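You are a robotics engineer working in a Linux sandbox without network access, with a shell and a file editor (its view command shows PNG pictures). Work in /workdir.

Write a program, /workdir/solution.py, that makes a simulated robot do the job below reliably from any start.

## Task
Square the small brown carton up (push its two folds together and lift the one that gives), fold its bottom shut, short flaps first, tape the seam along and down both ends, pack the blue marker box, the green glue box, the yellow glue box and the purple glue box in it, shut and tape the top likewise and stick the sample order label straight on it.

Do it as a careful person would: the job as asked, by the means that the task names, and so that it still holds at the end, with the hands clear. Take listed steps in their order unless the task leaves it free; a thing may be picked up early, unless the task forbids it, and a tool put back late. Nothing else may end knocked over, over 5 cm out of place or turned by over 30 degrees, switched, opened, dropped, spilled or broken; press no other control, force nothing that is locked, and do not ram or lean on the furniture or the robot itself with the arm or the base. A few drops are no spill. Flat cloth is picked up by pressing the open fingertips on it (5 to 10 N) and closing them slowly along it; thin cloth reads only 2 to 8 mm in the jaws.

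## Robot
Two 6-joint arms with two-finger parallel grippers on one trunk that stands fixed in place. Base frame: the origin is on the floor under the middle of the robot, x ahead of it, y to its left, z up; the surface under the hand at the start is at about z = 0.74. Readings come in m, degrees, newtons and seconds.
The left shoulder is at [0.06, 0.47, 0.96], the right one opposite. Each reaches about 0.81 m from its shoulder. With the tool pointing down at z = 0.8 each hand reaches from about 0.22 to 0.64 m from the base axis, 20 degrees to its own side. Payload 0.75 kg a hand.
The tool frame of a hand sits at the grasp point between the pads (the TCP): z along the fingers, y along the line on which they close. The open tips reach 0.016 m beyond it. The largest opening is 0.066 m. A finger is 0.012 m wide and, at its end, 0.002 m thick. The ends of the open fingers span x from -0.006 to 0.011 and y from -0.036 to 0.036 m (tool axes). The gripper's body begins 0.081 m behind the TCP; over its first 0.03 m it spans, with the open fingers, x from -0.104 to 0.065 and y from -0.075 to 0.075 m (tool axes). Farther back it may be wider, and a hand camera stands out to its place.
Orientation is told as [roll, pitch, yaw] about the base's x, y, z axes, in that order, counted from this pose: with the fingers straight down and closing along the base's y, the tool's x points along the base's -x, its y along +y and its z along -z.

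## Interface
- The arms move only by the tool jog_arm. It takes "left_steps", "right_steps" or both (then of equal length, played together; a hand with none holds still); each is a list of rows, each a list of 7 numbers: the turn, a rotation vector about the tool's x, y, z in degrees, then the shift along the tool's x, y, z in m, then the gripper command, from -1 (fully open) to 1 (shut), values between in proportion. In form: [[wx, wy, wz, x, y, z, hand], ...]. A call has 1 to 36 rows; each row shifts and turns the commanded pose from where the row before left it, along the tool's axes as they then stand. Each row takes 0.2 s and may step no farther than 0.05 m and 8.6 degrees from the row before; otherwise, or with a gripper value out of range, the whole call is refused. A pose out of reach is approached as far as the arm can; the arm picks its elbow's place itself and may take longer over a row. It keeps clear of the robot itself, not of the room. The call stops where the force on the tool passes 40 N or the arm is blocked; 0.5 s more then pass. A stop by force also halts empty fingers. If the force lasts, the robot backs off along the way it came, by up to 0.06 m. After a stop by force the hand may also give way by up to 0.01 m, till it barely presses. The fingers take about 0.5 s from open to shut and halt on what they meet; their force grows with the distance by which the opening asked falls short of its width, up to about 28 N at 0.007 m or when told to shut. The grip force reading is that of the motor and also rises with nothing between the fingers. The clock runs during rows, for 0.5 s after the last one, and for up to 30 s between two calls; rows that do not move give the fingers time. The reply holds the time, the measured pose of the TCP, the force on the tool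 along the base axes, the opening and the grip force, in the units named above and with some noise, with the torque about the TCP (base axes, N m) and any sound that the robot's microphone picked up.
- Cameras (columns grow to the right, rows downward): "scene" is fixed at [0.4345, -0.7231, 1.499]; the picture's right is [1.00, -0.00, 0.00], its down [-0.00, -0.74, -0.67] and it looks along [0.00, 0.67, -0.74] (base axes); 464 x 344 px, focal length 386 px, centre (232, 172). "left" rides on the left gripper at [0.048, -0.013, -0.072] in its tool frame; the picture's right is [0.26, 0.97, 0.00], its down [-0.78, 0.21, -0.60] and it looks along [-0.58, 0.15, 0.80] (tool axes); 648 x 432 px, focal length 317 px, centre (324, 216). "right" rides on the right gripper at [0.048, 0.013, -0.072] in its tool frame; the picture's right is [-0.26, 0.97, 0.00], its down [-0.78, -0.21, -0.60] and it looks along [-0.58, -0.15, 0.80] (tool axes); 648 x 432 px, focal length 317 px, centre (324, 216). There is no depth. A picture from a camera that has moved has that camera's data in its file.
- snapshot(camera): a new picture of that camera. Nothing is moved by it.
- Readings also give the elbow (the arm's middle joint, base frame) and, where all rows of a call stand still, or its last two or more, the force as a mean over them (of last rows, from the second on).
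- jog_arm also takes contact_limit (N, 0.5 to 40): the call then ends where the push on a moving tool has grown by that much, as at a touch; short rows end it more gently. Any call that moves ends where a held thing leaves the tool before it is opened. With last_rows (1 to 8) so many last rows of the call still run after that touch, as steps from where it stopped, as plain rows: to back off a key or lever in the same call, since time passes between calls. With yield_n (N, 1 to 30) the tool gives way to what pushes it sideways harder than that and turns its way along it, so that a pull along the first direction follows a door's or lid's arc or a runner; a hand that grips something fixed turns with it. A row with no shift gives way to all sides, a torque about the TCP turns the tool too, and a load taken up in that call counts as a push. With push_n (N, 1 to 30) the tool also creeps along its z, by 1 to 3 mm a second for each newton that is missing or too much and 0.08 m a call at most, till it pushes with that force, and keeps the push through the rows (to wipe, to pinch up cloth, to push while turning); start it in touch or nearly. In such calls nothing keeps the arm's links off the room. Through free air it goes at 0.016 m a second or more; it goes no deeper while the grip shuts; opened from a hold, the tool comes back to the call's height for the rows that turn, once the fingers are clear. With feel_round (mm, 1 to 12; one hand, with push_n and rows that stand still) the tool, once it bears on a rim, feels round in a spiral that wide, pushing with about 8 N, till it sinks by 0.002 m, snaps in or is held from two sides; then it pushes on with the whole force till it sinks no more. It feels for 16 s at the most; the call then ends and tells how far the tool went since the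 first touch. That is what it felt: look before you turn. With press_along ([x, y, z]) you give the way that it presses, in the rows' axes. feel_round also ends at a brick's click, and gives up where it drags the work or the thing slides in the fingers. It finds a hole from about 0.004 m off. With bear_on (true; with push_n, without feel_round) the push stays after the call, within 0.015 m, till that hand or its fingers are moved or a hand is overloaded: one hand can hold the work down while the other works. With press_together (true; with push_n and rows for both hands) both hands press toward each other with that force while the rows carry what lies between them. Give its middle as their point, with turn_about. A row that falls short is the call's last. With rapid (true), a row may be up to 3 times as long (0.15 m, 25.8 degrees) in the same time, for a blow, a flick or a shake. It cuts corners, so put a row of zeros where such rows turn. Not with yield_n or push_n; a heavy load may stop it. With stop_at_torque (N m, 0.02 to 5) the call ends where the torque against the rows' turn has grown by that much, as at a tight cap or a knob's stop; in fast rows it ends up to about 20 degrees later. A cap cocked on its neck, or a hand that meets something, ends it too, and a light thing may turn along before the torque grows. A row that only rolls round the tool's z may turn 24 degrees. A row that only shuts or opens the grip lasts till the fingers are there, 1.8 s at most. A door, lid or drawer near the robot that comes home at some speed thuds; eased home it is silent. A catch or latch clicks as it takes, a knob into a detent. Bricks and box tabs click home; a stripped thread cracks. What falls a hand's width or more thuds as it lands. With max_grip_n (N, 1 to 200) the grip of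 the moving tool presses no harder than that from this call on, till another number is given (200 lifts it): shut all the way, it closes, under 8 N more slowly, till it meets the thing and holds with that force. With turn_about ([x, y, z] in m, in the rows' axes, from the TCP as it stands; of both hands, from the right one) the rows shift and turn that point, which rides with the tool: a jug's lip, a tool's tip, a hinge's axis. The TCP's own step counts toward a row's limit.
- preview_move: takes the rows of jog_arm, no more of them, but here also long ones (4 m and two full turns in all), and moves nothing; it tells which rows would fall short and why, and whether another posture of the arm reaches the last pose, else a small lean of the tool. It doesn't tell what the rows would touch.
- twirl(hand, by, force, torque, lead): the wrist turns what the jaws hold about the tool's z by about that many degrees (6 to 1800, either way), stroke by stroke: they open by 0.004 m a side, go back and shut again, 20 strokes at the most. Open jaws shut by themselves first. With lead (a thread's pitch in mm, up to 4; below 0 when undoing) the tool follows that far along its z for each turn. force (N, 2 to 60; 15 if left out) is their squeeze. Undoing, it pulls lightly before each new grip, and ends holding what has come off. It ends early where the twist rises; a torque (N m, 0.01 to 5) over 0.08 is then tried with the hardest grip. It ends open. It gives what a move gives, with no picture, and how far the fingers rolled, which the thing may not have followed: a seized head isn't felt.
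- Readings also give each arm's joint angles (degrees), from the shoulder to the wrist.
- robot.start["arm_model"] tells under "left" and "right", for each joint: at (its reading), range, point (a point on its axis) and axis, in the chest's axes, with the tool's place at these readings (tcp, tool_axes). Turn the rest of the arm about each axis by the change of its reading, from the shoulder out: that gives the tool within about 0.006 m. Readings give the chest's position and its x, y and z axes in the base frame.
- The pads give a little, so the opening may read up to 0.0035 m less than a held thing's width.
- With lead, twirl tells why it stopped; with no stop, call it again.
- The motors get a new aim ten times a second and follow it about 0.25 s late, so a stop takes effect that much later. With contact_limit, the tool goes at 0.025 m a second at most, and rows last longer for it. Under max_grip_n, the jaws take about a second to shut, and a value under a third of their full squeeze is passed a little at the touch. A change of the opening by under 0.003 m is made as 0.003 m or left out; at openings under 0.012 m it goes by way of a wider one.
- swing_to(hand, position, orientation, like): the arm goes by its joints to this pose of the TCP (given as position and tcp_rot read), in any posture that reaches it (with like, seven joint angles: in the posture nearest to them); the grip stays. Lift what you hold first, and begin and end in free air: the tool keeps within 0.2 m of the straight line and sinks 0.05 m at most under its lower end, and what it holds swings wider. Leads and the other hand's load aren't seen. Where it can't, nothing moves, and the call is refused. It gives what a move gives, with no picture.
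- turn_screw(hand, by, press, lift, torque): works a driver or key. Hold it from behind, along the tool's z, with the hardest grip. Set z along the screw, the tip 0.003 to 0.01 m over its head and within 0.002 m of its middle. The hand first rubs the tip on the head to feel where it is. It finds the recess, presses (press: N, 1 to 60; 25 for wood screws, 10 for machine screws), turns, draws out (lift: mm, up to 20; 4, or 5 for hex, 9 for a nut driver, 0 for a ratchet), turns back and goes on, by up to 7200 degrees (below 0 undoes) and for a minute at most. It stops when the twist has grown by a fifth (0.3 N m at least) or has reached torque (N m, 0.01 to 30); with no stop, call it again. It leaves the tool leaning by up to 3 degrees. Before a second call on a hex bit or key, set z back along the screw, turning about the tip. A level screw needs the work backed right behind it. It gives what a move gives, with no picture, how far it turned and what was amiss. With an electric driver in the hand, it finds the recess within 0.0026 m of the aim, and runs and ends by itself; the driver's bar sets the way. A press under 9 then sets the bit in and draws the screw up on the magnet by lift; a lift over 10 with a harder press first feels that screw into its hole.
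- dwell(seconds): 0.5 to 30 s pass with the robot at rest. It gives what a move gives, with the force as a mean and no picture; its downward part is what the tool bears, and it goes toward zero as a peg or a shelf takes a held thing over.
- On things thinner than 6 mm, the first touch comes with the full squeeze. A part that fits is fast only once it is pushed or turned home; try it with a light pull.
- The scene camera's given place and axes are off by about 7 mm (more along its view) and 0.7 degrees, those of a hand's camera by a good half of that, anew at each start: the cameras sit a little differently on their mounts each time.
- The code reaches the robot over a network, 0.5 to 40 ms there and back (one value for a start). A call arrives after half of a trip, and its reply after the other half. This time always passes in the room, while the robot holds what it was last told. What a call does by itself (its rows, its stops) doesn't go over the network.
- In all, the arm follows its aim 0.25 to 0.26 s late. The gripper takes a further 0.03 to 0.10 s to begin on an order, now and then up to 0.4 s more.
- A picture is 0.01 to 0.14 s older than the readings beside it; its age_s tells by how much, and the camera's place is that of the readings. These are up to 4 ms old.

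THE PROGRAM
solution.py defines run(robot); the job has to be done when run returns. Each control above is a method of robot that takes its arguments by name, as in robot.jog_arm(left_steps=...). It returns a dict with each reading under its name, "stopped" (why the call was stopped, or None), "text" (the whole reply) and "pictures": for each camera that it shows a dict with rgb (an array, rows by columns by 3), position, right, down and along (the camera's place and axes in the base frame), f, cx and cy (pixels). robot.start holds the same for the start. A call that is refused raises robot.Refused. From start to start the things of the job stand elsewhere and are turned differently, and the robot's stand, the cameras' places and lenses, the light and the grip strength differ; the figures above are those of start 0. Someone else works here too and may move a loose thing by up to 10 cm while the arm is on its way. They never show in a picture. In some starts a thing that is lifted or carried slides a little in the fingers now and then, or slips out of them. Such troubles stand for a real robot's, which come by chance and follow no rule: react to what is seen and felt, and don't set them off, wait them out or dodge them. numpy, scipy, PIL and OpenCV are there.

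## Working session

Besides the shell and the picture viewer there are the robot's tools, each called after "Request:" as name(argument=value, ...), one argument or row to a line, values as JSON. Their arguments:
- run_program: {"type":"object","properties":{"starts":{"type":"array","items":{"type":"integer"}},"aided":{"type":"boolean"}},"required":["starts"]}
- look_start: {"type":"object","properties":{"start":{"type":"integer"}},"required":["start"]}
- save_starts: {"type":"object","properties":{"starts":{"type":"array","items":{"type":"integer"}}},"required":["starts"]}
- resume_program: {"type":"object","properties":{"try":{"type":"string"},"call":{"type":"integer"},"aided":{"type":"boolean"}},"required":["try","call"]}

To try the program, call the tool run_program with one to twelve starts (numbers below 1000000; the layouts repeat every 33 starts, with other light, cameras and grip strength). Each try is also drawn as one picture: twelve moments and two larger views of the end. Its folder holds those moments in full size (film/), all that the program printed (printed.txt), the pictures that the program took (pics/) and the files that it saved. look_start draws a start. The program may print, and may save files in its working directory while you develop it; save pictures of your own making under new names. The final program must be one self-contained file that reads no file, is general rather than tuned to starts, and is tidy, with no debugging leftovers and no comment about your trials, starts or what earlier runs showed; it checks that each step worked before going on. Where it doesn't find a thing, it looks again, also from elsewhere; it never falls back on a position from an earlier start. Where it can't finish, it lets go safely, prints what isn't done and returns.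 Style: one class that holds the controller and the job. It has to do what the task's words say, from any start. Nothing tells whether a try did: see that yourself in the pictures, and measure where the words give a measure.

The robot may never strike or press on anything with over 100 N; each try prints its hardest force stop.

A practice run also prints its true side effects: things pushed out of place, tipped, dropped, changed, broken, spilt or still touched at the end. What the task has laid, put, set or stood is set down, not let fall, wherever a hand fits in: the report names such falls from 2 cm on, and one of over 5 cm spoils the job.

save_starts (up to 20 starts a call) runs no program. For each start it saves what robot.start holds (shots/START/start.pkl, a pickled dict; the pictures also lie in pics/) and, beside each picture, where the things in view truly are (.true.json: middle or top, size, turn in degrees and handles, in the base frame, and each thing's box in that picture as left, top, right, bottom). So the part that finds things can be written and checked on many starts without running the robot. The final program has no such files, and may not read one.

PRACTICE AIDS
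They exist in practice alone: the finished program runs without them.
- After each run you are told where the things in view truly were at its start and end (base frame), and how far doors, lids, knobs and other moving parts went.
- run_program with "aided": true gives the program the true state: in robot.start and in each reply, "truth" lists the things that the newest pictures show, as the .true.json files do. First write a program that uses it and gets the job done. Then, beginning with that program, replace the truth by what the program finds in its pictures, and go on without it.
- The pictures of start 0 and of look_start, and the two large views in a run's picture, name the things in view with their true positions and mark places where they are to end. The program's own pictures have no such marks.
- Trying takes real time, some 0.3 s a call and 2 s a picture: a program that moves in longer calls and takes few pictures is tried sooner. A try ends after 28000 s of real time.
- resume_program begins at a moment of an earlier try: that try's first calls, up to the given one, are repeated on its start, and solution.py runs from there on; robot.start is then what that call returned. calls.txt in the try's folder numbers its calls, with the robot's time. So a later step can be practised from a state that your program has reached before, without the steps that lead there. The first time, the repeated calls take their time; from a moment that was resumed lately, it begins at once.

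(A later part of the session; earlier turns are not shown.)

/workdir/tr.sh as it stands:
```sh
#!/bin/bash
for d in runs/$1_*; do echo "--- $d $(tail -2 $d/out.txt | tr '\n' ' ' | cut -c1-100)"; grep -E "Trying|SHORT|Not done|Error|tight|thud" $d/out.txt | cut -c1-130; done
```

Request:
run_program(
  starts=[415,545,600,601,602,603,604,605,606,607,608,609],
  aided=true,
)

```text
start 415: the program ran to its end; ended at 1020 s after 568 calls; force stops 0; side effects: none; picture: runs/154_start415/film.png
truly, at the start (base frame, m): small brown carton middle [0.497, 0.063, 0.742], turned -90.0 degrees; blue marker box middle [0.605, 0.361, 0.76], turned -74.0 degrees; small brown carton inside top [0.452, 0.063, 0.828], turned -90.0 degrees; green glue box middle [0.49, 0.497, 0.761], turned 82.0 degrees; yellow glue box middle [0.521, 0.241, 0.754], turned 3.0 degrees; purple glue box middle [0.461, 0.324, 0.754], turned -174.0 degrees; sample order label middle [0.69, -0.281, 0.815], turned -75.0 degrees; small brown carton back bottom flap middle [0.404, -0.107, 0.752], turned to 0.0 degrees (shut 90.0, open 0.0); small brown carton front bottom flap middle [0.403, 0.063, 0.742], turned to 0.0 degrees (shut 90.0, open 0.0); small brown carton back wall middle [0.498, -0.107, 0.752], turned to 178.0 degrees (shut 90.0, open 0.0); small brown carton left bottom flap middle [0.407, 0.098, 0.749], turned to 0.0 degrees (shut 90.0, open 0.0); small brown carton left wall middle [0.497, 0.098, 0.749], turned to 2.0 degrees (shut 90.0, open 0.0); small brown carton back top flap middle [0.591, -0.106, 0.752], turned to 0.0 degrees (shut 90.0, open 0.0); small brown carton front top flap middle [0.591, 0.064, 0.742], turned to 0.0 degrees (shut 90.0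, open 0.0); small brown carton left top flap middle [0.587, 0.099, 0.749], turned to 0.0 degrees (shut 90.0, open 0.0)
truly, at the end (base frame, m): small brown carton middle [0.359, -0.13, 0.792], turned 159.0 degrees; sample order label middle [0.371, -0.087, 0.845], turned -109.0 degrees; small brown carton front top flap middle [0.374, -0.089, 0.843], turned to 90.6 degrees (shut 90.0, open 0.0)
truly, parts that move: small brown carton back bottom flap turns from 90 (shut) to 0 (open) degrees: 0 at the start, 0 to 90.6 on the way, 90 at the end; small brown carton front bottom flap turns from 90 (shut) to 0 (open) degrees: 0 at the start, 0 to 90.7 on the way, 90.2 at the end; small brown carton back wall turns from 90 (shut) to 0 (open) degrees: 178 at the start, 46.1 to 178 on the way, 92.2 at the end; small brown carton left bottom flap turns from 90 (shut) to 0 (open) degrees: 0 at the start, -0.7 to 172 on the way, 89.9 at the end; small brown carton left wall turns from 90 (shut) to 0 (open) degrees: 2 at the start, 2 to 133.9 on the way, 87.8 at the end; small brown carton back top flap turns from 90 (shut) to 0 (open) degrees: 0 at the start, -45.7 to 90.6 on the way, 90.5 at the end; small brown carton front top flap turns from 90 (shut) to 0 (open) degrees: 0 at the start, -38.5 to 90.6 on the way, 90.6 at the end; small brown carton left top flap turns from 90 (shut) to 0 (open) degrees: 0 at the start, -43.4 to 172 on the way, 103.9 at the end

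start 545: the program ran to its end; ended at 1045 s after 554 calls; force stops 0; side effects: none; picture: runs/154_start545/film.png
truly, at the start (base frame, m): small brown carton middle [0.48, 0.025, 0.742], turned -90.0 degrees; blue marker box middle [0.672, 0.212, 0.76], turned -70.0 degrees; small brown carton inside top [0.435, 0.025, 0.828], turned -90.0 degrees; green glue box middle [0.517, 0.35, 0.761], turned 107.0 degrees; yellow glue box middle [0.646, 0.37, 0.754], turned 76.0 degrees; purple glue box middle [0.385, 0.357, 0.754], turned -45.0 degrees; sample order label middle [0.575, -0.36, 0.815], turned -90.0 degrees; small brown carton left bottom flap middle [0.39, 0.06, 0.749], turned to 0.0 degrees (shut 90.0, open 0.0); small brown carton left wall middle [0.48, 0.06, 0.749], turned to 2.0 degrees (shut 90.0, open 0.0); small brown carton back bottom flap middle [0.386, -0.145, 0.752], turned to 0.0 degrees (shut 90.0, open 0.0); small brown carton left top flap middle [0.57, 0.06, 0.749], turned to 0.0 degrees (shut 90.0, open 0.0); small brown carton right bottom flap middle [0.39, -0.18, 0.745], turned to -0.0 degrees (shut 90.0, open 0.0); small brown carton front bottom flap middle [0.386, 0.025, 0.742], turned to 0.0 degrees (shut 90.0, open 0.0); small brown carton back wall middle [0.48, -0.145, 0.752], turned to 178.0 degrees (shut 90.0, open 0.0); small brown carton front top flap middle [0.574, 0.025, 0.742], turned to 0.0 degrees (shut 90.0, open 0.0); small brown carton right wall middle [0.48, -0.18, 0.745], turned to 2.0 degrees (shut 90.0, open 0.0)
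truly, at the end (base frame, m): small brown carton middle [0.359, -0.134, 0.792], turned 160.0 degrees; sample order label middle [0.374, -0.09, 0.844], turned -109.0 degrees; blue tape gun middle [0.5, -0.498, 0.769], turned 10.0 degrees; small brown carton front top flap middle [0.374, -0.094, 0.842], turned to 90.8 degrees (shut 90.0, open 0.0); label feeder middle [0.601, -0.36, 0.777], turned -90.0 degrees
truly, parts that move: small brown carton left bottom flap turns from 90 (shut) to 0 (open) degrees: 0 at the start, -0.5 to 172 on the way, 90 at the end; small brown carton left wall turns from 90 (shut) to 0 (open) degrees: 2 at the start, 2 to 133.4 on the way, 89.1 at the end; small brown carton back bottom flap turns from 90 (shut) to 0 (open) degrees: 0 at the start, 0 to 90.9 on the way, 90.3 at the end; small brown carton left top flap turns from 90 (shut) to 0 (open) degrees: 0 at the start, -39 to 172 on the way, 103.9 at the end; small brown carton right bottom flap turns from 90 (shut) to 0 (open) degrees: -0 at the start, -0.7 to 172 on the way, 89.8 at the end; small brown carton front bottom flap turns from 90 (shut) to 0 (open) degrees: 0 at the start, -0.6 to 91 on the way, 90.3 at the end; small brown carton back wall turns from 90 (shut) to 0 (open) degrees: 178 at the start, 46.6 to 178 on the way, 90.9 at the end; small brown carton front top flap turns from 90 (shut) to 0 (open) degrees: 0 at the start, -39.5 to 90.9 on the way, 90.8 at the end

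start 600: the program ran to its end; ended at 999 s after 526 calls; force stops 0; side effects: none; picture: runs/154_start600/film.png
truly, at the start (base frame, m): blue marker box middle [0.537, 0.167, 0.76], turned -84.0 degrees; small brown carton inside top [0.265, -0.02, 0.828], turned -79.0 degrees; green glue box middle [0.481, 0.432, 0.761], turned 70.0 degrees; yellow glue box middle [0.326, 0.203, 0.754], turned -54.0 degrees; purple glue box middle [0.312, 0.34, 0.754], turned -74.0 degrees; sample order label middle [0.44, -0.352, 0.815], turned -83.0 degrees; small brown carton left top flap middle [0.39, 0.041, 0.749], turned to 0.0 degrees (shut 90.0, open 0.0); small brown carton front bottom flap middle [0.216, -0.03, 0.742], turned to 0.0 degrees (shut 90.0, open 0.0); small brown carton back wall middle [0.342, -0.177, 0.752], turned to 178.0 degrees (shut 90.0, open 0.0); small brown carton back bottom flap middle [0.25, -0.196, 0.752], turned to 0.0 degrees (shut 90.0, open 0.0); small brown carton left bottom flap middle [0.213, 0.006, 0.749], turned to 0.0 degrees (shut 90.0, open 0.0); small brown carton left wall middle [0.301, 0.024, 0.749], turned to 2.0 degrees (shut 90.0, open 0.0); small brown carton front top flap middle [0.4, 0.008, 0.742], turned to 0.0 degrees (shut 90.0, open 0.0); small brown carton back top flap middle [0.434, -0.159, 0.752], turned to 0.0 degrees (shut 90.0, open 0.0); label feeder middle [0.466, -0.348, 0.777], turned -83.0 degrees; leaflet middle [0.748, 0.021, 0.873], turned -95.0 degrees
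truly, at the end (base frame, m): small brown carton middle [0.34, -0.128, 0.792], turned 158.0 degrees; sample order label middle [0.355, -0.087, 0.845], turned -112.0 degrees; label feeder middle [0.466, -0.348, 0.777], turned -83.0 degrees; blue tape gun middle [0.451, -0.53, 0.769], turned 14.0 degrees; small brown carton front top flap middle [0.357, -0.088, 0.842], turned to 90.9 degrees (shut 90.0, open 0.0)
truly, parts that move: small brown carton left top flap turns from 90 (shut) to 0 (open) degrees: 0 at the start, -38.3 to 172 on the way, 103.9 at the end; small brown carton front bottom flap turns from 90 (shut) to 0 (open) degrees: 0 at the start, -0.8 to 90.9 on the way, 90.3 at the end; small brown carton back wall turns from 90 (shut) to 0 (open) degrees: 178 at the start, 46.7 to 178 on the way, 90.7 at the end; small brown carton back bottom flap turns from 90 (shut) to 0 (open) degrees: 0 at the start, -0.3 to 90.9 on the way, 90.3 at the end; small brown carton left bottom flap turns from 90 (shut) to 0 (open) degrees: 0 at the start, -0.8 to 172 on the way, 90 at the end; small brown carton left wall turns from 90 (shut) to 0 (open) degrees: 2 at the start, 2 to 133.3 on the way, 89.3 at the end; small brown carton front top flap turns from 90 (shut) to 0 (open) degrees: 0 at the start, -39.1 to 90.9 on the way, 90.9 at the end; small brown carton back top flap turns from 90 (shut) to 0 (open) degrees: 0 at the start, -42.2 to 91 on the way, 90.9 at the end

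start 601: the program ran to its end; ended at 1119 s after 584 calls; force stops 0; side effects: none; picture: runs/154_start601/film.png
truly, at the start (base frame, m): small brown carton middle [0.38, 0.125, 0.742], turned -90.0 degrees; blue marker box middle [0.518, 0.299, 0.76], turned -13.0 degrees; small brown carton inside top [0.335, 0.125, 0.828], turned -90.0 degrees; green glue box middle [0.532, 0.497, 0.761], turned 172.0 degrees; yellow glue box middle [0.351, 0.32, 0.754], turned 148.0 degrees; purple glue box middle [0.382, 0.445, 0.754], turned 72.0 degrees; sample order label middle [0.475, -0.26, 0.815], turned -90.0 degrees; small brown carton back bottom flap middle [0.286, -0.045, 0.752], turned to 0.0 degrees (shut 90.0, open 0.0); small brown carton front bottom flap middle [0.286, 0.125, 0.742], turned to 0.0 degrees (shut 90.0, open 0.0); small brown carton back wall middle [0.38, -0.045, 0.752], turned to 178.0 degrees (shut 90.0, open 0.0); small brown carton left bottom flap middle [0.29, 0.16, 0.749], turned to 0.0 degrees (shut 90.0, open 0.0); small brown carton left wall middle [0.38, 0.16, 0.749], turned to 2.0 degrees (shut 90.0, open 0.0); small brown carton back top flap middle [0.474, -0.045, 0.752], turned to 0.0 degrees (shut 90.0, open 0.0); small brown carton front top flap middle [0.474, 0.125, 0.742], turned to 0.0 degrees (shut 90.0, open 0.0); small brown carton left top flap middle [0.47, 0.16, 0.749], turned to 0.0 degrees (shut 90.0, open 0.0); label feeder middle [0.501, -0.26, 0.777], turned -90.0 degrees
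truly, at the end (base frame, m): small brown carton middle [0.355, -0.134, 0.792], turned 159.0 degrees; sample order label middle [0.37, -0.091, 0.844], turned -110.0 degrees; blue tape gun middle [0.397, -0.395, 0.769], turned 1.0 degrees; label feeder middle [0.501, -0.26, 0.777], turned -90.0 degrees; small brown carton front top flap middle [0.37, -0.094, 0.842], turned to 90.9 degrees (shut 90.0, open 0.0)
truly, parts that move: small brown carton back bottom flap turns from 90 (shut) to 0 (open) degrees: 0 at the start, 0 to 90.9 on the way, 90.2 at the end; small brown carton front bottom flap turns from 90 (shut) to 0 (open) degrees: 0 at the start, -0.4 to 90.8 on the way, 90.2 at the end; small brown carton back wall turns from 90 (shut) to 0 (open) degrees: 178 at the start, 46.9 to 178 on the way, 90.7 at the end; small brown carton left bottom flap turns from 90 (shut) to 0 (open) degrees: 0 at the start, -0.9 to 167.9 on the way, 89.9 at the end; small brown carton left wall turns from 90 (shut) to 0 (open) degrees: 2 at the start, 2 to 133.1 on the way, 89.3 at the end; small brown carton back top flap turns from 90 (shut) to 0 (open) degrees: 0 at the start, -44.1 to 90.8 on the way, 90.7 at the end; small brown carton front top flap turns from 90 (shut) to 0 (open) degrees: 0 at the start, -40.2 to 90.9 on the way, 90.9 at the end; small brown carton left top flap turns from 90 (shut) to 0 (open) degrees: 0 at the start, -40.7 to 172 on the way, 103.7 at the end

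start 602: the program ran to its end; ended at 1148 s after 586 calls; force stops 0; side effects: none; picture: runs/154_start602/film.png
truly, at the start (base frame, m): small brown carton middle [0.48, 0.075, 0.742], turned -90.0 degrees; blue marker box middle [0.575, 0.28, 0.76], turned -1.0 degrees; small brown carton inside top [0.435, 0.075, 0.828], turned -90.0 degrees; green glue box middle [0.538, 0.397, 0.761], turned -121.0 degrees; yellow glue box middle [0.338, 0.269, 0.754], turned 132.0 degrees; purple glue box middle [0.355, 0.446, 0.754], turned -113.0 degrees; sample order label middle [0.575, -0.31, 0.815], turned -90.0 degrees; small brown carton back bottom flap middle [0.386, -0.095, 0.752], turned to 0.0 degrees (shut 90.0, open 0.0); small brown carton back wall middle [0.48, -0.095, 0.752], turned to 178.0 degrees (shut 90.0, open 0.0); small brown carton front bottom flap middle [0.386, 0.075, 0.742], turned to 0.0 degrees (shut 90.0, open 0.0); small brown carton left bottom flap middle [0.39, 0.11, 0.749], turned to 0.0 degrees (shut 90.0, open 0.0); small brown carton left wall middle [0.48, 0.11, 0.749], turned to 2.0 degrees (shut 90.0, open 0.0); small brown carton back top flap middle [0.574, -0.095, 0.752], turned to 0.0 degrees (shut 90.0, open 0.0); small brown carton front top flap middle [0.574, 0.075, 0.742], turned to 0.0 degrees (shut 90.0, open 0.0); small brown carton left top flap middle [0.57, 0.11, 0.749], turned to 0.0 degrees (shut 90.0, open 0.0); label feeder middle [0.601, -0.31, 0.777], turned -90.0 degrees
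truly, at the end (base frame, m): small brown carton middle [0.337, -0.126, 0.792], turned 158.0 degrees; sample order label middle [0.352, -0.082, 0.844], turned -112.0 degrees; blue tape gun middle [0.496, -0.449, 0.769], turned 10.0 degrees; small brown carton front top flap middle [0.353, -0.086, 0.842], turned to 90.8 degrees (shut 90.0, open 0.0); label feeder middle [0.601, -0.31, 0.777], turned -90.0 degrees
truly, parts that move: small brown carton back bottom flap turns from 90 (shut) to 0 (open) degrees: 0 at the start, 0 to 90.8 on the way, 90.2 at the end; small brown carton back wall turns from 90 (shut) to 0 (open) degrees: 178 at the start, 46.5 to 178 on the way, 91.4 at the end; small brown carton front bottom flap turns from 90 (shut) to 0 (open) degrees: 0 at the start, -0.4 to 90.8 on the way, 90.2 at the end; small brown carton left bottom flap turns from 90 (shut) to 0 (open) degrees: 0 at the start, -0.5 to 172 on the way, 89.9 at the end; small brown carton left wall turns from 90 (shut) to 0 (open) degrees: 2 at the start, 2 to 133.5 on the way, 88.6 at the end; small brown carton back top flap turns from 90 (shut) to 0 (open) degrees: 0 at the start, -40.4 to 90.7 on the way, 90.7 at the end; small brown carton front top flap turns from 90 (shut) to 0 (open) degrees: 0 at the start, -41 to 90.8 on the way, 90.8 at the end; small brown carton left top flap turns from 90 (shut) to 0 (open) degrees: 0 at the start, -41.6 to 172 on the way, 103.9 at the end

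start 603: the program ran to its end; ended at 1285 s after 671 calls; force stops 0; side effects: none; picture: runs/154_start603/film.png
truly, at the start (base frame, m): small brown carton middle [0.38, 0.075, 0.742], turned -90.0 degrees; blue marker box middle [0.521, 0.247, 0.76], turned -169.0 degrees; small brown carton inside top [0.335, 0.075, 0.828], turned -90.0 degrees; green glue box middle [0.562, 0.35, 0.761], turned -173.0 degrees; yellow glue box middle [0.227, 0.336, 0.754], turned -101.0 degrees; purple glue box middle [0.381, 0.401, 0.754], turned 3.0 degrees; sample order label middle [0.475, -0.31, 0.815], turned -90.0 degrees; small brown carton back bottom flap middle [0.286, -0.095, 0.752], turned to 0.0 degrees (shut 90.0, open 0.0); small brown carton back wall middle [0.38, -0.095, 0.752], turned to 178.0 degrees (shut 90.0, open 0.0); small brown carton right bottom flap middle [0.29, -0.13, 0.745], turned to -0.0 degrees (shut 90.0, open 0.0); small brown carton front bottom flap middle [0.286, 0.075, 0.742], turned to 0.0 degrees (shut 90.0, open 0.0); small brown carton left bottom flap middle [0.29, 0.11, 0.749], turned to 0.0 degrees (shut 90.0, open 0.0); small brown carton right wall middle [0.38, -0.13, 0.745], turned to 2.0 degrees (shut 90.0, open 0.0); small brown carton left wall middle [0.38, 0.11, 0.749], turned to 2.0 degrees (shut 90.0, open 0.0); small brown carton back top flap middle [0.474, -0.095, 0.752], turned to 0.0 degrees (shut 90.0, open 0.0); small brown carton front top flap middle [0.474, 0.075, 0.742], turned to 0.0 degrees (shut 90.0, open 0.0)
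truly, at the end (base frame, m): small brown carton middle [0.343, -0.124, 0.792], turned 156.0 degrees; sample order label middle [0.356, -0.082, 0.845], turned -113.0 degrees; blue tape gun middle [0.39, -0.45, 0.769], turned 11.0 degrees; label feeder middle [0.501, -0.31, 0.777], turned -90.0 degrees; small brown carton front top flap middle [0.36, -0.084, 0.843], turned to 90.6 degrees (shut 90.0, open 0.0)
truly, parts that move: small brown carton back bottom flap turns from 90 (shut) to 0 (open) degrees: 0 at the start, 0 to 90.6 on the way, 90.2 at the end; small brown carton back wall turns from 90 (shut) to 0 (open) degrees: 178 at the start, 47.7 to 178 on the way, 92.2 at the end; small brown carton right bottom flap turns from 90 (shut) to 0 (open) degrees: -0 at the start, -0.7 to 172 on the way, 89.8 at the end; small brown carton front bottom flap turns from 90 (shut) to 0 (open) degrees: 0 at the start, -0.6 to 90.6 on the way, 90.2 at the end; small brown carton left bottom flap turns from 90 (shut) to 0 (open) degrees: 0 at the start, -0.7 to 172 on the way, 89.9 at the end; small brown carton right wall turns from 90 (shut) to 0 (open) degrees: 2 at the start, 2 to 132.3 on the way, 87.8 at the end; small brown carton left wall turns from 90 (shut) to 0 (open) degrees: 2 at the start, 2 to 132.3 on the way, 87.8 at the end; small brown carton back top flap turns from 90 (shut) to 0 (open) degrees: 0 at the start, -47.1 to 90.6 on the way, 90.5 at the end

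start 604: the program ran to its end; ended at 1153 s after 620 calls; force stops 0; side effects: none; picture: runs/154_start604/film.png
truly, at the start (base frame, m): small brown carton middle [0.514, -0.007, 0.742], turned -90.0 degrees; blue marker box middle [0.581, 0.208, 0.76], turned -157.0 degrees; small brown carton inside top [0.47, -0.007, 0.828], turned -90.0 degrees; green glue box middle [0.377, 0.303, 0.761], turned -11.0 degrees; yellow glue box middle [0.364, 0.178, 0.754], turned 53.0 degrees; purple glue box middle [0.322, -0.038, 0.754], turned -84.0 degrees; sample order label middle [0.476, -0.378, 0.815], turned -103.0 degrees; small brown carton left bottom flap middle [0.425, 0.029, 0.749], turned to 0.0 degrees (shut 90.0, open 0.0); small brown carton back bottom flap middle [0.419, -0.176, 0.752], turned to 0.0 degrees (shut 90.0, open 0.0); small brown carton front bottom flap middle [0.421, -0.006, 0.742], turned to 0.0 degrees (shut 90.0, open 0.0); small brown carton left wall middle [0.515, 0.028, 0.749], turned to 2.0 degrees (shut 90.0, open 0.0); small brown carton right bottom flap middle [0.423, -0.211, 0.745], turned to -0.0 degrees (shut 90.0, open 0.0); small brown carton back wall middle [0.513, -0.177, 0.752], turned to 178.0 degrees (shut 90.0, open 0.0); small brown carton left top flap middle [0.605, 0.027, 0.749], turned to 0.0 degrees (shut 90.0, open 0.0); small brown carton front top flap middle [0.608, -0.008, 0.742], turned to 0.0 degrees (shut 90.0, open 0.0)
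truly, at the end (base frame, m): small brown carton middle [0.357, -0.134, 0.792], turned 159.0 degrees; sample order label middle [0.374, -0.093, 0.844], turned -111.0 degrees; label feeder middle [0.501, -0.384, 0.777], turned -103.0 degrees; small brown carton front top flap middle [0.373, -0.093, 0.842], turned to 90.8 degrees (shut 90.0, open 0.0); blue tape gun middle [0.491, -0.584, 0.769], turned -4.0 degrees
truly, parts that move: small brown carton left bottom flap turns from 90 (shut) to 0 (open) degrees: 0 at the start, -0.5 to 172 on the way, 90 at the end; small brown carton back bottom flap turns from 90 (shut) to 0 (open) degrees: 0 at the start, -0.3 to 90.9 on the way, 90.3 at the end; small brown carton front bottom flap turns from 90 (shut) to 0 (open) degrees: 0 at the start, -0.3 to 90.9 on the way, 90.2 at the end; small brown carton left wall turns from 90 (shut) to 0 (open) degrees: 2 at the start, 2 to 134.4 on the way, 89 at the end; small brown carton right bottom flap turns from 90 (shut) to 0 (open) degrees: -0 at the start, -0.8 to 172 on the way, 89.8 at the end; small brown carton back wall turns from 90 (shut) to 0 (open) degrees: 178 at the start, 45.6 to 178 on the way, 91 at the end; small brown carton left top flap turns from 90 (shut) to 0 (open) degrees: 0 at the start, -40.1 to 172 on the way, 103.6 at the end; small brown carton front top flap turns from 90 (shut) to 0 (open) degrees: 0 at the start, -41.5 to 90.8 on the way, 90.8 at the end

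start 605: the program ran to its end; ended at 1139 s after 610 calls; force stops 0; side effects: none; picture: runs/154_start605/film.png
truly, at the start (base frame, m): small brown carton middle [0.453, 0.017, 0.742], turned -76.0 degrees; blue marker box middle [0.481, 0.221, 0.76], turned -152.0 degrees; small brown carton inside top [0.41, 0.007, 0.828], turned -76.0 degrees; green glue box middle [0.397, 0.38, 0.761], turned 55.0 degrees; yellow glue box middle [0.31, 0.233, 0.754], turned 153.0 degrees; purple glue box middle [0.576, 0.459, 0.754], turned 148.0 degrees; sample order label middle [0.524, -0.334, 0.815], turned -96.0 degrees; small brown carton front bottom flap middle [0.362, -0.005, 0.742], turned to 0.0 degrees (shut 90.0, open 0.0); small brown carton back bottom flap middle [0.403, -0.17, 0.752], turned to 0.0 degrees (shut 90.0, open 0.0); small brown carton left bottom flap middle [0.357, 0.03, 0.749], turned to 0.0 degrees (shut 90.0, open 0.0); small brown carton back wall middle [0.494, -0.147, 0.752], turned to 178.0 degrees (shut 90.0, open 0.0); small brown carton left wall middle [0.445, 0.052, 0.749], turned to 2.0 degrees (shut 90.0, open 0.0); small brown carton front top flap middle [0.544, 0.04, 0.742], turned to 0.0 degrees (shut 90.0, open 0.0); small brown carton left top flap middle [0.532, 0.073, 0.749], turned to 0.0 degrees (shut 90.0, open 0.0); small brown carton back top flap middle [0.585, -0.125, 0.752], turned to 0.0 degrees (shut 90.0, open 0.0); label feeder middle [0.55, -0.337, 0.777], turned -96.0 degrees
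truly, at the end (base frame, m): small brown carton middle [0.358, -0.136, 0.792], turned 159.0 degrees; sample order label middle [0.369, -0.093, 0.845], turned -110.0 degrees; label feeder middle [0.55, -0.337, 0.777], turned -96.0 degrees; small brown carton front top flap middle [0.373, -0.096, 0.843], turned to 90.6 degrees (shut 90.0, open 0.0); blue tape gun middle [0.518, -0.541, 0.769], turned 21.0 degrees
truly, parts that move: small brown carton front bottom flap turns from 90 (shut) to 0 (open) degrees: 0 at the start, -0.4 to 90.7 on the way, 90.2 at the end; small brown carton back bottom flap turns from 90 (shut) to 0 (open) degrees: 0 at the start, -0.2 to 90.6 on the way, 90.2 at the end; small brown carton left bottom flap turns from 90 (shut) to 0 (open) degrees: 0 at the start, 0 to 172 on the way, 89.9 at the end; small brown carton back wall turns from 90 (shut) to 0 (open) degrees: 178 at the start, 46.8 to 178 on the way, 92.2 at the end; small brown carton left wall turns from 90 (shut) to 0 (open) degrees: 2 at the start, 2 to 133.2 on the way, 87.8 at the end; small brown carton front top flap turns from 90 (shut) to 0 (open) degrees: 0 at the start, -38.4 to 90.6 on the way, 90.6 at the end; small brown carton left top flap turns from 90 (shut) to 0 (open) degrees: 0 at the start, -39.7 to 172 on the way, 103.7 at the end; small brown carton back top flap turns from 90 (shut) to 0 (open) degrees: 0 at the start, -42.4 to 90.6 on the way, 90.5 at the end

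start 606: the program ran to its end; ended at 1036 s after 540 calls; force stops 0; side effects: none; picture: runs/154_start606/film.png
truly, at the start (base frame, m): small brown carton middle [0.48, 0.025, 0.742], turned -90.0 degrees; blue marker box middle [0.478, 0.425, 0.76], turned -148.0 degrees; small brown carton inside top [0.435, 0.025, 0.828], turned -90.0 degrees; green glue box middle [0.656, 0.23, 0.761], turned -87.0 degrees; yellow glue box middle [0.472, 0.227, 0.754], turned -110.0 degrees; purple glue box middle [0.334, 0.335, 0.754], turned -61.0 degrees; sample order label middle [0.575, -0.36, 0.815], turned -90.0 degrees; small brown carton back bottom flap middle [0.386, -0.145, 0.752], turned to 0.0 degrees (shut 90.0, open 0.0); small brown carton back wall middle [0.48, -0.145, 0.752], turned to 178.0 degrees (shut 90.0, open 0.0); small brown carton front bottom flap middle [0.386, 0.025, 0.742], turned to 0.0 degrees (shut 90.0, open 0.0); small brown carton left bottom flap middle [0.39, 0.06, 0.749], turned to 0.0 degrees (shut 90.0, open 0.0); small brown carton left wall middle [0.48, 0.06, 0.749], turned to 2.0 degrees (shut 90.0, open 0.0); small brown carton back top flap middle [0.574, -0.145, 0.752], turned to 0.0 degrees (shut 90.0, open 0.0); small brown carton front top flap middle [0.574, 0.025, 0.742], turned to 0.0 degrees (shut 90.0, open 0.0); small brown carton left top flap middle [0.57, 0.06, 0.749], turned to 0.0 degrees (shut 90.0, open 0.0); label feeder middle [0.601, -0.36, 0.777], turned -90.0 degrees
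truly, at the end (base frame, m): small brown carton middle [0.363, -0.139, 0.792], turned 160.0 degrees; sample order label middle [0.375, -0.094, 0.845], turned -110.0 degrees; blue tape gun middle [0.495, -0.497, 0.769], turned 10.0 degrees; small brown carton front top flap middle [0.378, -0.098, 0.843], turned to 90.6 degrees (shut 90.0, open 0.0); label feeder middle [0.601, -0.36, 0.777], turned -90.0 degrees
truly, parts that move: small brown carton back bottom flap turns from 90 (shut) to 0 (open) degrees: 0 at the start, 0 to 90.6 on the way, 90 at the end; small brown carton back wall turns from 90 (shut) to 0 (open) degrees: 178 at the start, 47.4 to 178 on the way, 92.1 at the end; small brown carton front bottom flap turns from 90 (shut) to 0 (open) degrees: 0 at the start, 0 to 90.6 on the way, 90.2 at the end; small brown carton left bottom flap turns from 90 (shut) to 0 (open) degrees: 0 at the start, -0.4 to 172 on the way, 89.9 at the end; small brown carton left wall turns from 90 (shut) to 0 (open) degrees: 2 at the start, 2 to 132.6 on the way, 87.9 at the end; small brown carton back top flap turns from 90 (shut) to 0 (open) degrees: 0 at the start, -43.9 to 90.6 on the way, 90.5 at the end; small brown carton front top flap turns from 90 (shut) to 0 (open) degrees: 0 at the start, -36.3 to 90.6 on the way, 90.6 at the end; small brown carton left top flap turns from 90 (shut) to 0 (open) degrees: 0 at the start, -38.3 to 172 on the way, 103.7 at the end

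start 607: the program ran to its end; ended at 1092 s after 587 calls; force stops 0; side effects: none; picture: runs/154_start607/film.png
truly, at the start (base frame, m): small brown carton middle [0.48, 0.075, 0.742], turned -90.0 degrees; blue marker box middle [0.534, 0.261, 0.76], turned 159.0 degrees; small brown carton inside top [0.435, 0.075, 0.828], turned -90.0 degrees; green glue box middle [0.647, 0.401, 0.761], turned 89.0 degrees; yellow glue box middle [0.415, 0.478, 0.754], turned 133.0 degrees; purple glue box middle [0.543, 0.452, 0.754], turned -76.0 degrees; sample order label middle [0.575, -0.31, 0.815], turned -90.0 degrees; small brown carton back bottom flap middle [0.386, -0.095, 0.752], turned to 0.0 degrees (shut 90.0, open 0.0); small brown carton front bottom flap middle [0.386, 0.075, 0.742], turned to 0.0 degrees (shut 90.0, open 0.0); small brown carton right bottom flap middle [0.39, -0.13, 0.745], turned to -0.0 degrees (shut 90.0, open 0.0); small brown carton left bottom flap middle [0.39, 0.11, 0.749], turned to 0.0 degrees (shut 90.0, open 0.0); small brown carton back wall middle [0.48, -0.095, 0.752], turned to 178.0 degrees (shut 90.0, open 0.0); small brown carton right wall middle [0.48, -0.13, 0.745], turned to 2.0 degrees (shut 90.0, open 0.0); small brown carton left wall middle [0.48, 0.11, 0.749], turned to 2.0 degrees (shut 90.0, open 0.0); small brown carton back top flap middle [0.574, -0.095, 0.752], turned to 0.0 degrees (shut 90.0, open 0.0); small brown carton left top flap middle [0.57, 0.11, 0.749], turned to 0.0 degrees (shut 90.0, open 0.0)
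truly, at the end (base frame, m): small brown carton middle [0.351, -0.137, 0.792], turned 161.0 degrees; sample order label middle [0.365, -0.09, 0.845], turned -109.0 degrees; blue tape gun middle [0.5, -0.447, 0.769], turned 10.0 degrees; small brown carton front top flap middle [0.365, -0.096, 0.843], turned to 90.7 degrees (shut 90.0, open 0.0); label feeder middle [0.601, -0.31, 0.777], turned -90.0 degrees
truly, parts that move: small brown carton back bottom flap turns from 90 (shut) to 0 (open) degrees: 0 at the start, 0 to 90.8 on the way, 90.2 at the end; small brown carton front bottom flap turns from 90 (shut) to 0 (open) degrees: 0 at the start, 0 to 90.8 on the way, 90.2 at the end; small brown carton right bottom flap turns from 90 (shut) to 0 (open) degrees: -0 at the start, -0.5 to 172 on the way, 89.8 at the end; small brown carton left bottom flap turns from 90 (shut) to 0 (open) degrees: 0 at the start, 0 to 172 on the way, 89.9 at the end; small brown carton back wall turns from 90 (shut) to 0 (open) degrees: 178 at the start, 46.6 to 178 on the way, 91.6 at the end; small brown carton right wall turns from 90 (shut) to 0 (open) degrees: 2 at the start, 2 to 133.4 on the way, 88.4 at the end; small brown carton left wall turns from 90 (shut) to 0 (open) degrees: 2 at the start, 2 to 133.4 on the way, 88.4 at the end; small brown carton back top flap turns from 90 (shut) to 0 (open) degrees: 0 at the start, -41.5 to 90.7 on the way, 90.6 at the end

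start 608: the program ran to its end; ended at 954 s after 500 calls; force stops 0; side effects: none; picture: runs/154_start608/film.png
truly, at the start (base frame, m): small brown carton middle [0.339, -0.06, 0.742], turned -99.0 degrees; blue marker box middle [0.543, 0.085, 0.76], turned 76.0 degrees; small brown carton inside top [0.295, -0.053, 0.828], turned -99.0 degrees; green glue box middle [0.322, 0.299, 0.761], turned -16.0 degrees; yellow glue box middle [0.313, 0.15, 0.754], turned 157.0 degrees; purple glue box middle [0.527, 0.339, 0.754], turned -82.0 degrees; sample order label middle [0.503, -0.378, 0.815], turned -84.0 degrees; small brown carton left wall middle [0.344, -0.025, 0.749], turned to 2.0 degrees (shut 90.0, open 0.0); small brown carton back wall middle [0.313, -0.228, 0.752], turned to 178.0 degrees (shut 90.0, open 0.0); small brown carton front top flap middle [0.432, -0.074, 0.742], turned to 0.0 degrees (shut 90.0, open 0.0); small brown carton left top flap middle [0.433, -0.039, 0.749], turned to 0.0 degrees (shut 90.0, open 0.0); small brown carton back top flap middle [0.406, -0.242, 0.752], turned to 0.0 degrees (shut 90.0, open 0.0); small brown carton front bottom flap middle [0.246, -0.045, 0.742], turned to 0.0 degrees (shut 90.0, open 0.0); small brown carton left bottom flap middle [0.255, -0.011, 0.749], turned to 0.0 degrees (shut 90.0, open 0.0); small brown carton back bottom flap middle [0.22, -0.213, 0.752], turned to 0.0 degrees (shut 90.0, open 0.0); label feeder middle [0.529, -0.376, 0.777], turned -84.0 degrees
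truly, at the end (base frame, m): small brown carton middle [0.344, -0.118, 0.792], turned 161.0 degrees; blue marker box middle [0.368, -0.047, 0.806], turned -109.0 degrees; purple glue box middle [0.4, -0.076, 0.761], turned 71.0 degrees; sample order label middle [0.503, -0.378, 0.815], turned -84.0 degrees; label feeder middle [0.529, -0.376, 0.777], turned -84.0 degrees; small brown carton front top flap middle [0.355, -0.086, 0.87], turned to 51.9 degrees (shut 90.0, open 0.0)
truly, parts that move: small brown carton left wall turns from 90 (shut) to 0 (open) degrees: 2 at the start, 2 to 132.8 on the way, 87.8 at the end; small brown carton back wall turns from 90 (shut) to 0 (open) degrees: 178 at the start, 47.2 to 178 on the way, 92.2 at the end; small brown carton front top flap turns from 90 (shut) to 0 (open) degrees: 0 at the start, -39 to 90.6 on the way, 51.9 at the end; small brown carton left top flap turns from 90 (shut) to 0 (open) degrees: 0 at the start, -38.2 to 172 on the way, 103.4 at the end; small brown carton back top flap turns from 90 (shut) to 0 (open) degrees: 0 at the start, -42.7 to 90.6 on the way, 50.4 at the end; small brown carton front bottom flap turns from 90 (shut) to 0 (open) degrees: 0 at the start, -0.7 to 90.6 on the way, 90.2 at the end; small brown carton left bottom flap turns from 90 (shut) to 0 (open) degrees: 0 at the start, -0.9 to 168.8 on the way, 89.9 at the end; small brown carton back bottom flap turns from 90 (shut) to 0 (open) degrees: 0 at the start, 0 to 90.6 on the way, 90.2 at the end

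start 609: the program ran to its end; ended at 1076 s after 562 calls; force stops 0; side effects: none; picture: runs/154_start609/film.png
truly, at the start (base frame, m): small brown carton middle [0.411, 0.04, 0.742], turned -75.0 degrees; blue marker box middle [0.644, 0.133, 0.76], turned -18.0 degrees; small brown carton inside top [0.368, 0.029, 0.828], turned -75.0 degrees; green glue box middle [0.691, 0.393, 0.761], turned -167.0 degrees; yellow glue box middle [0.385, 0.25, 0.754], turned 104.0 degrees; purple glue box middle [0.488, 0.458, 0.754], turned -69.0 degrees; sample order label middle [0.628, -0.34, 0.815], turned -66.0 degrees; small brown carton back bottom flap middle [0.364, -0.148, 0.752], turned to 0.0 degrees (shut 90.0, open 0.0); small brown carton back wall middle [0.455, -0.124, 0.752], turned to 178.0 degrees (shut 90.0, open 0.0); small brown carton front bottom flap middle [0.32, 0.016, 0.742], turned to 0.0 degrees (shut 90.0, open 0.0); small brown carton left bottom flap middle [0.315, 0.051, 0.749], turned to 0.0 degrees (shut 90.0, open 0.0); small brown carton left wall middle [0.402, 0.074, 0.749], turned to 2.0 degrees (shut 90.0, open 0.0); small brown carton back top flap middle [0.546, -0.1, 0.752], turned to 0.0 degrees (shut 90.0, open 0.0); small brown carton front top flap middle [0.502, 0.064, 0.742], turned to 0.0 degrees (shut 90.0, open 0.0); small brown carton left top flap middle [0.489, 0.097, 0.749], turned to 0.0 degrees (shut 90.0, open 0.0)
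truly, at the end (base frame, m): small brown carton middle [0.343, -0.124, 0.792], turned 158.0 degrees; sample order label middle [0.356, -0.082, 0.845], turned -112.0 degrees; small brown carton front top flap middle [0.359, -0.084, 0.843], turned to 90.6 degrees (shut 90.0, open 0.0); blue tape gun middle [0.563, -0.526, 0.769], turned 4.0 degrees
truly, parts that move: small brown carton back bottom flap turns from 90 (shut) to 0 (open) degrees: 0 at the start, 0 to 90.7 on the way, 90.1 at the end; small brown carton back wall turns from 90 (shut) to 0 (open) degrees: 178 at the start, 45.1 to 178 on the way, 92.2 at the end; small brown carton front bottom flap turns from 90 (shut) to 0 (open) degrees: 0 at the start, 0 to 90.7 on the way, 90.2 at the end; small brown carton left bottom flap turns from 90 (shut) to 0 (open) degrees: 0 at the start, -0.3 to 169.5 on the way, 89.9 at the end; small brown carton left wall turns from 90 (shut) to 0 (open) degrees: 2 at the start, 2 to 134.9 on the way, 87.8 at the end; small brown carton back top flap turns from 90 (shut) to 0 (open) degrees: 0 at the start, -42 to 90.6 on the way, 90.5 at the end; small brown carton front top flap turns from 90 (shut) to 0 (open) degrees: 0 at the start, -41.5 to 90.6 on the way, 90.6 at the end; small brown carton left top flap turns from 90 (shut) to 0 (open) degrees: 0 at the start, -40 to 172 on the way, 104.2 at the end
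```

```bash
cd /workdir; ./tr.sh 154 | cut -c1-220; sed -n '/== 15/,$p' runs/154_start608/out.txt | cut -c1-200 | head -70
```

```text
--- runs/154_start415 The carton is packed, taped and labelled. time 1020.0 calls 568 
Trying to pack the green box: the green is not where it was
--- runs/154_start545 The carton is packed, taped and labelled. time 1045.4 calls 554 
  tight left 8
  tight right 6
--- runs/154_start600 The carton is packed, taped and labelled. time 998.7 calls 526 
--- runs/154_start601 The carton is packed, taped and labelled. time 1118.9 calls 584 
Trying to pack the yellow box: the yellow is not where it was
--- runs/154_start602 The carton is packed, taped and labelled. time 1148.2 calls 586 
Trying to make room: the green is not where it was
  tight right 4
Trying to pack the blue box: the blue is not where it was
--- runs/154_start603 The carton is packed, taped and labelled. time 1284.8 calls 671 
Trying to square the carton up: the carton is not square
Trying to tape the bottom: the gun is not where it was
--- runs/154_start604 The carton is packed, taped and labelled. time 1152.5 calls 620 
Trying to make room: stopped in row 4 (left hand): the held thing left the tool; the commanded pose is now the measured one
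Trying to make room: stopped in row 6 (left hand): the held thing left the tool; the commanded pose is now the measured one
--- runs/154_start605 The carton is packed, taped and labelled. time 1138.8 calls 610 
Trying to tape the top: the tape has torn on the seam
--- runs/154_start606 The carton is packed, taped and labelled. time 1035.8 calls 540 
  tight left 6
  tight right 4
--- runs/154_start607 The carton is packed, taped and labelled. time 1091.5 calls 587 
  tight right 11
Trying to pack the yellow box: the yellow is not where it was
Trying to pack the green box: the green is not where it was
--- runs/154_start608 Not done: tape the top; put the gun back; stick the label on; rub the label down; take the hands awa
  tight right 9
  tight right 9
Trying to tape the top: the gun is not to be made out in the hand
Trying to tape the top: the gun is not to be made out in the hand
Trying to tape the top: the gun is not to be made out in the hand
Trying to tape the top: the gun is not to be made out in the hand
Trying to tape the top: the gun is not to be made out in the hand
Trying to tape the top: the gun is not to be made out in the hand
    473 heard: thud
Trying to tape the top: stopped in row 18 (right hand): the held thing left the tool; the commanded pose is now the measured one
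Trying to tape the top: the gun is not to be seen
Not done: tape the top; put the gun back; stick the label on; rub the label down; take the hands away
--- runs/154_start609 The carton is packed, taped and labelled. time 1076.0 calls 562 
  tight left 6
  tight right 6
  tight left 5
== 15 fold the long top flaps n402 t752
  do action [48] [0, 0]
  conf 405 carton (0,0,0) 71 0
  see 413 carton  (388,-52,-21,91,53,100,56,100) moved(2,0,0) err(-4,-2,0) 0.98 378
[415] end B(364,-132,792) y159 t90 BT52 FT52 LT104 LW88 RT104 
== 16 tape the top n415 t774
  do action [50, 0] [0]
  tight right 9
  conf 418 gun (1,-2,0) 256 44
  conf 423 gun (1,1,0) 255 45
  do show_gun [20] [0]
  inspect 434 (1,0,3,-1,-16,0) 0.33 80 true roller(1,-14,-78) centre(1,-5,-41)
Trying to tape the top: the gun is not to be made out in the hand
  do show_gun [20] [0]
  inspect 440 (2,0,2,-1,-16,1) 0.35 89 true roller(1,-13,-80) centre(1,-5,-42)
Trying to tape the top: the gun is not to be made out in the hand
  do show_gun [0] [0]
  inspect 447 (0,0,4,0,-16,0) 0.37 72 true roller(1,-12,-81) centre(1,-3,-42)
Trying to tape the top: the gun is not to be made out in the hand
  do show_gun [0] [0]
  inspect 453 (1,0,3,0,-16,0) 0.34 71 true roller(1,-12,-81) centre(1,-3,-42)
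Trying to tape the top: the gun is not to be made out in the hand
  do show_gun [40] [0]
  inspect 462 (4,-1,3,1,-18,0) 0.42 96 true roller(1,-1,-75) centre(1,-3,-40)
Trying to tape the top: the gun is not to be made out in the hand
  do show_gun [40] [0]
  inspect 468 (3,-1,4,1,-18,-1) 0.42 94 true roller(2,2,-75) centre(2,-2,-40)
Trying to tape the top: the gun is not to be made out in the hand
  do show_gun [20] [0]
STOP 473 stopped in row 18 (right hand): the held thing left the tool; the commanded pose is now the measured one
    473 heard: thud
Trying to tape the top: stopped in row 18 (right hand): the held thing left the tool; the commanded pose is now the measured one
  see 483 gun NOT (471,-205,-17) moved(0,0,0) err(-157,-234,65) 0.00 0 0.00 0 upright 5
  see 487 gun NOT (471,-205,-17) moved(0,0,0) err(-157,-234,65) 0.02 4 0.00 0 upright 5
  see 491 gun NOT (471,-205,-17) moved(0,0,0) err(-157,-234,65) 0.01 7 0.01 5 upright 5
Trying to tape the top: the gun is not to be seen
[498] end B(344,-118,792) y161 t90 BT50 FT52 LT103 LW88 RT104 
Not done: tape the top; put the gun back; stick the label on; rub the label down; take the hands away
time 953.7 calls 500
```

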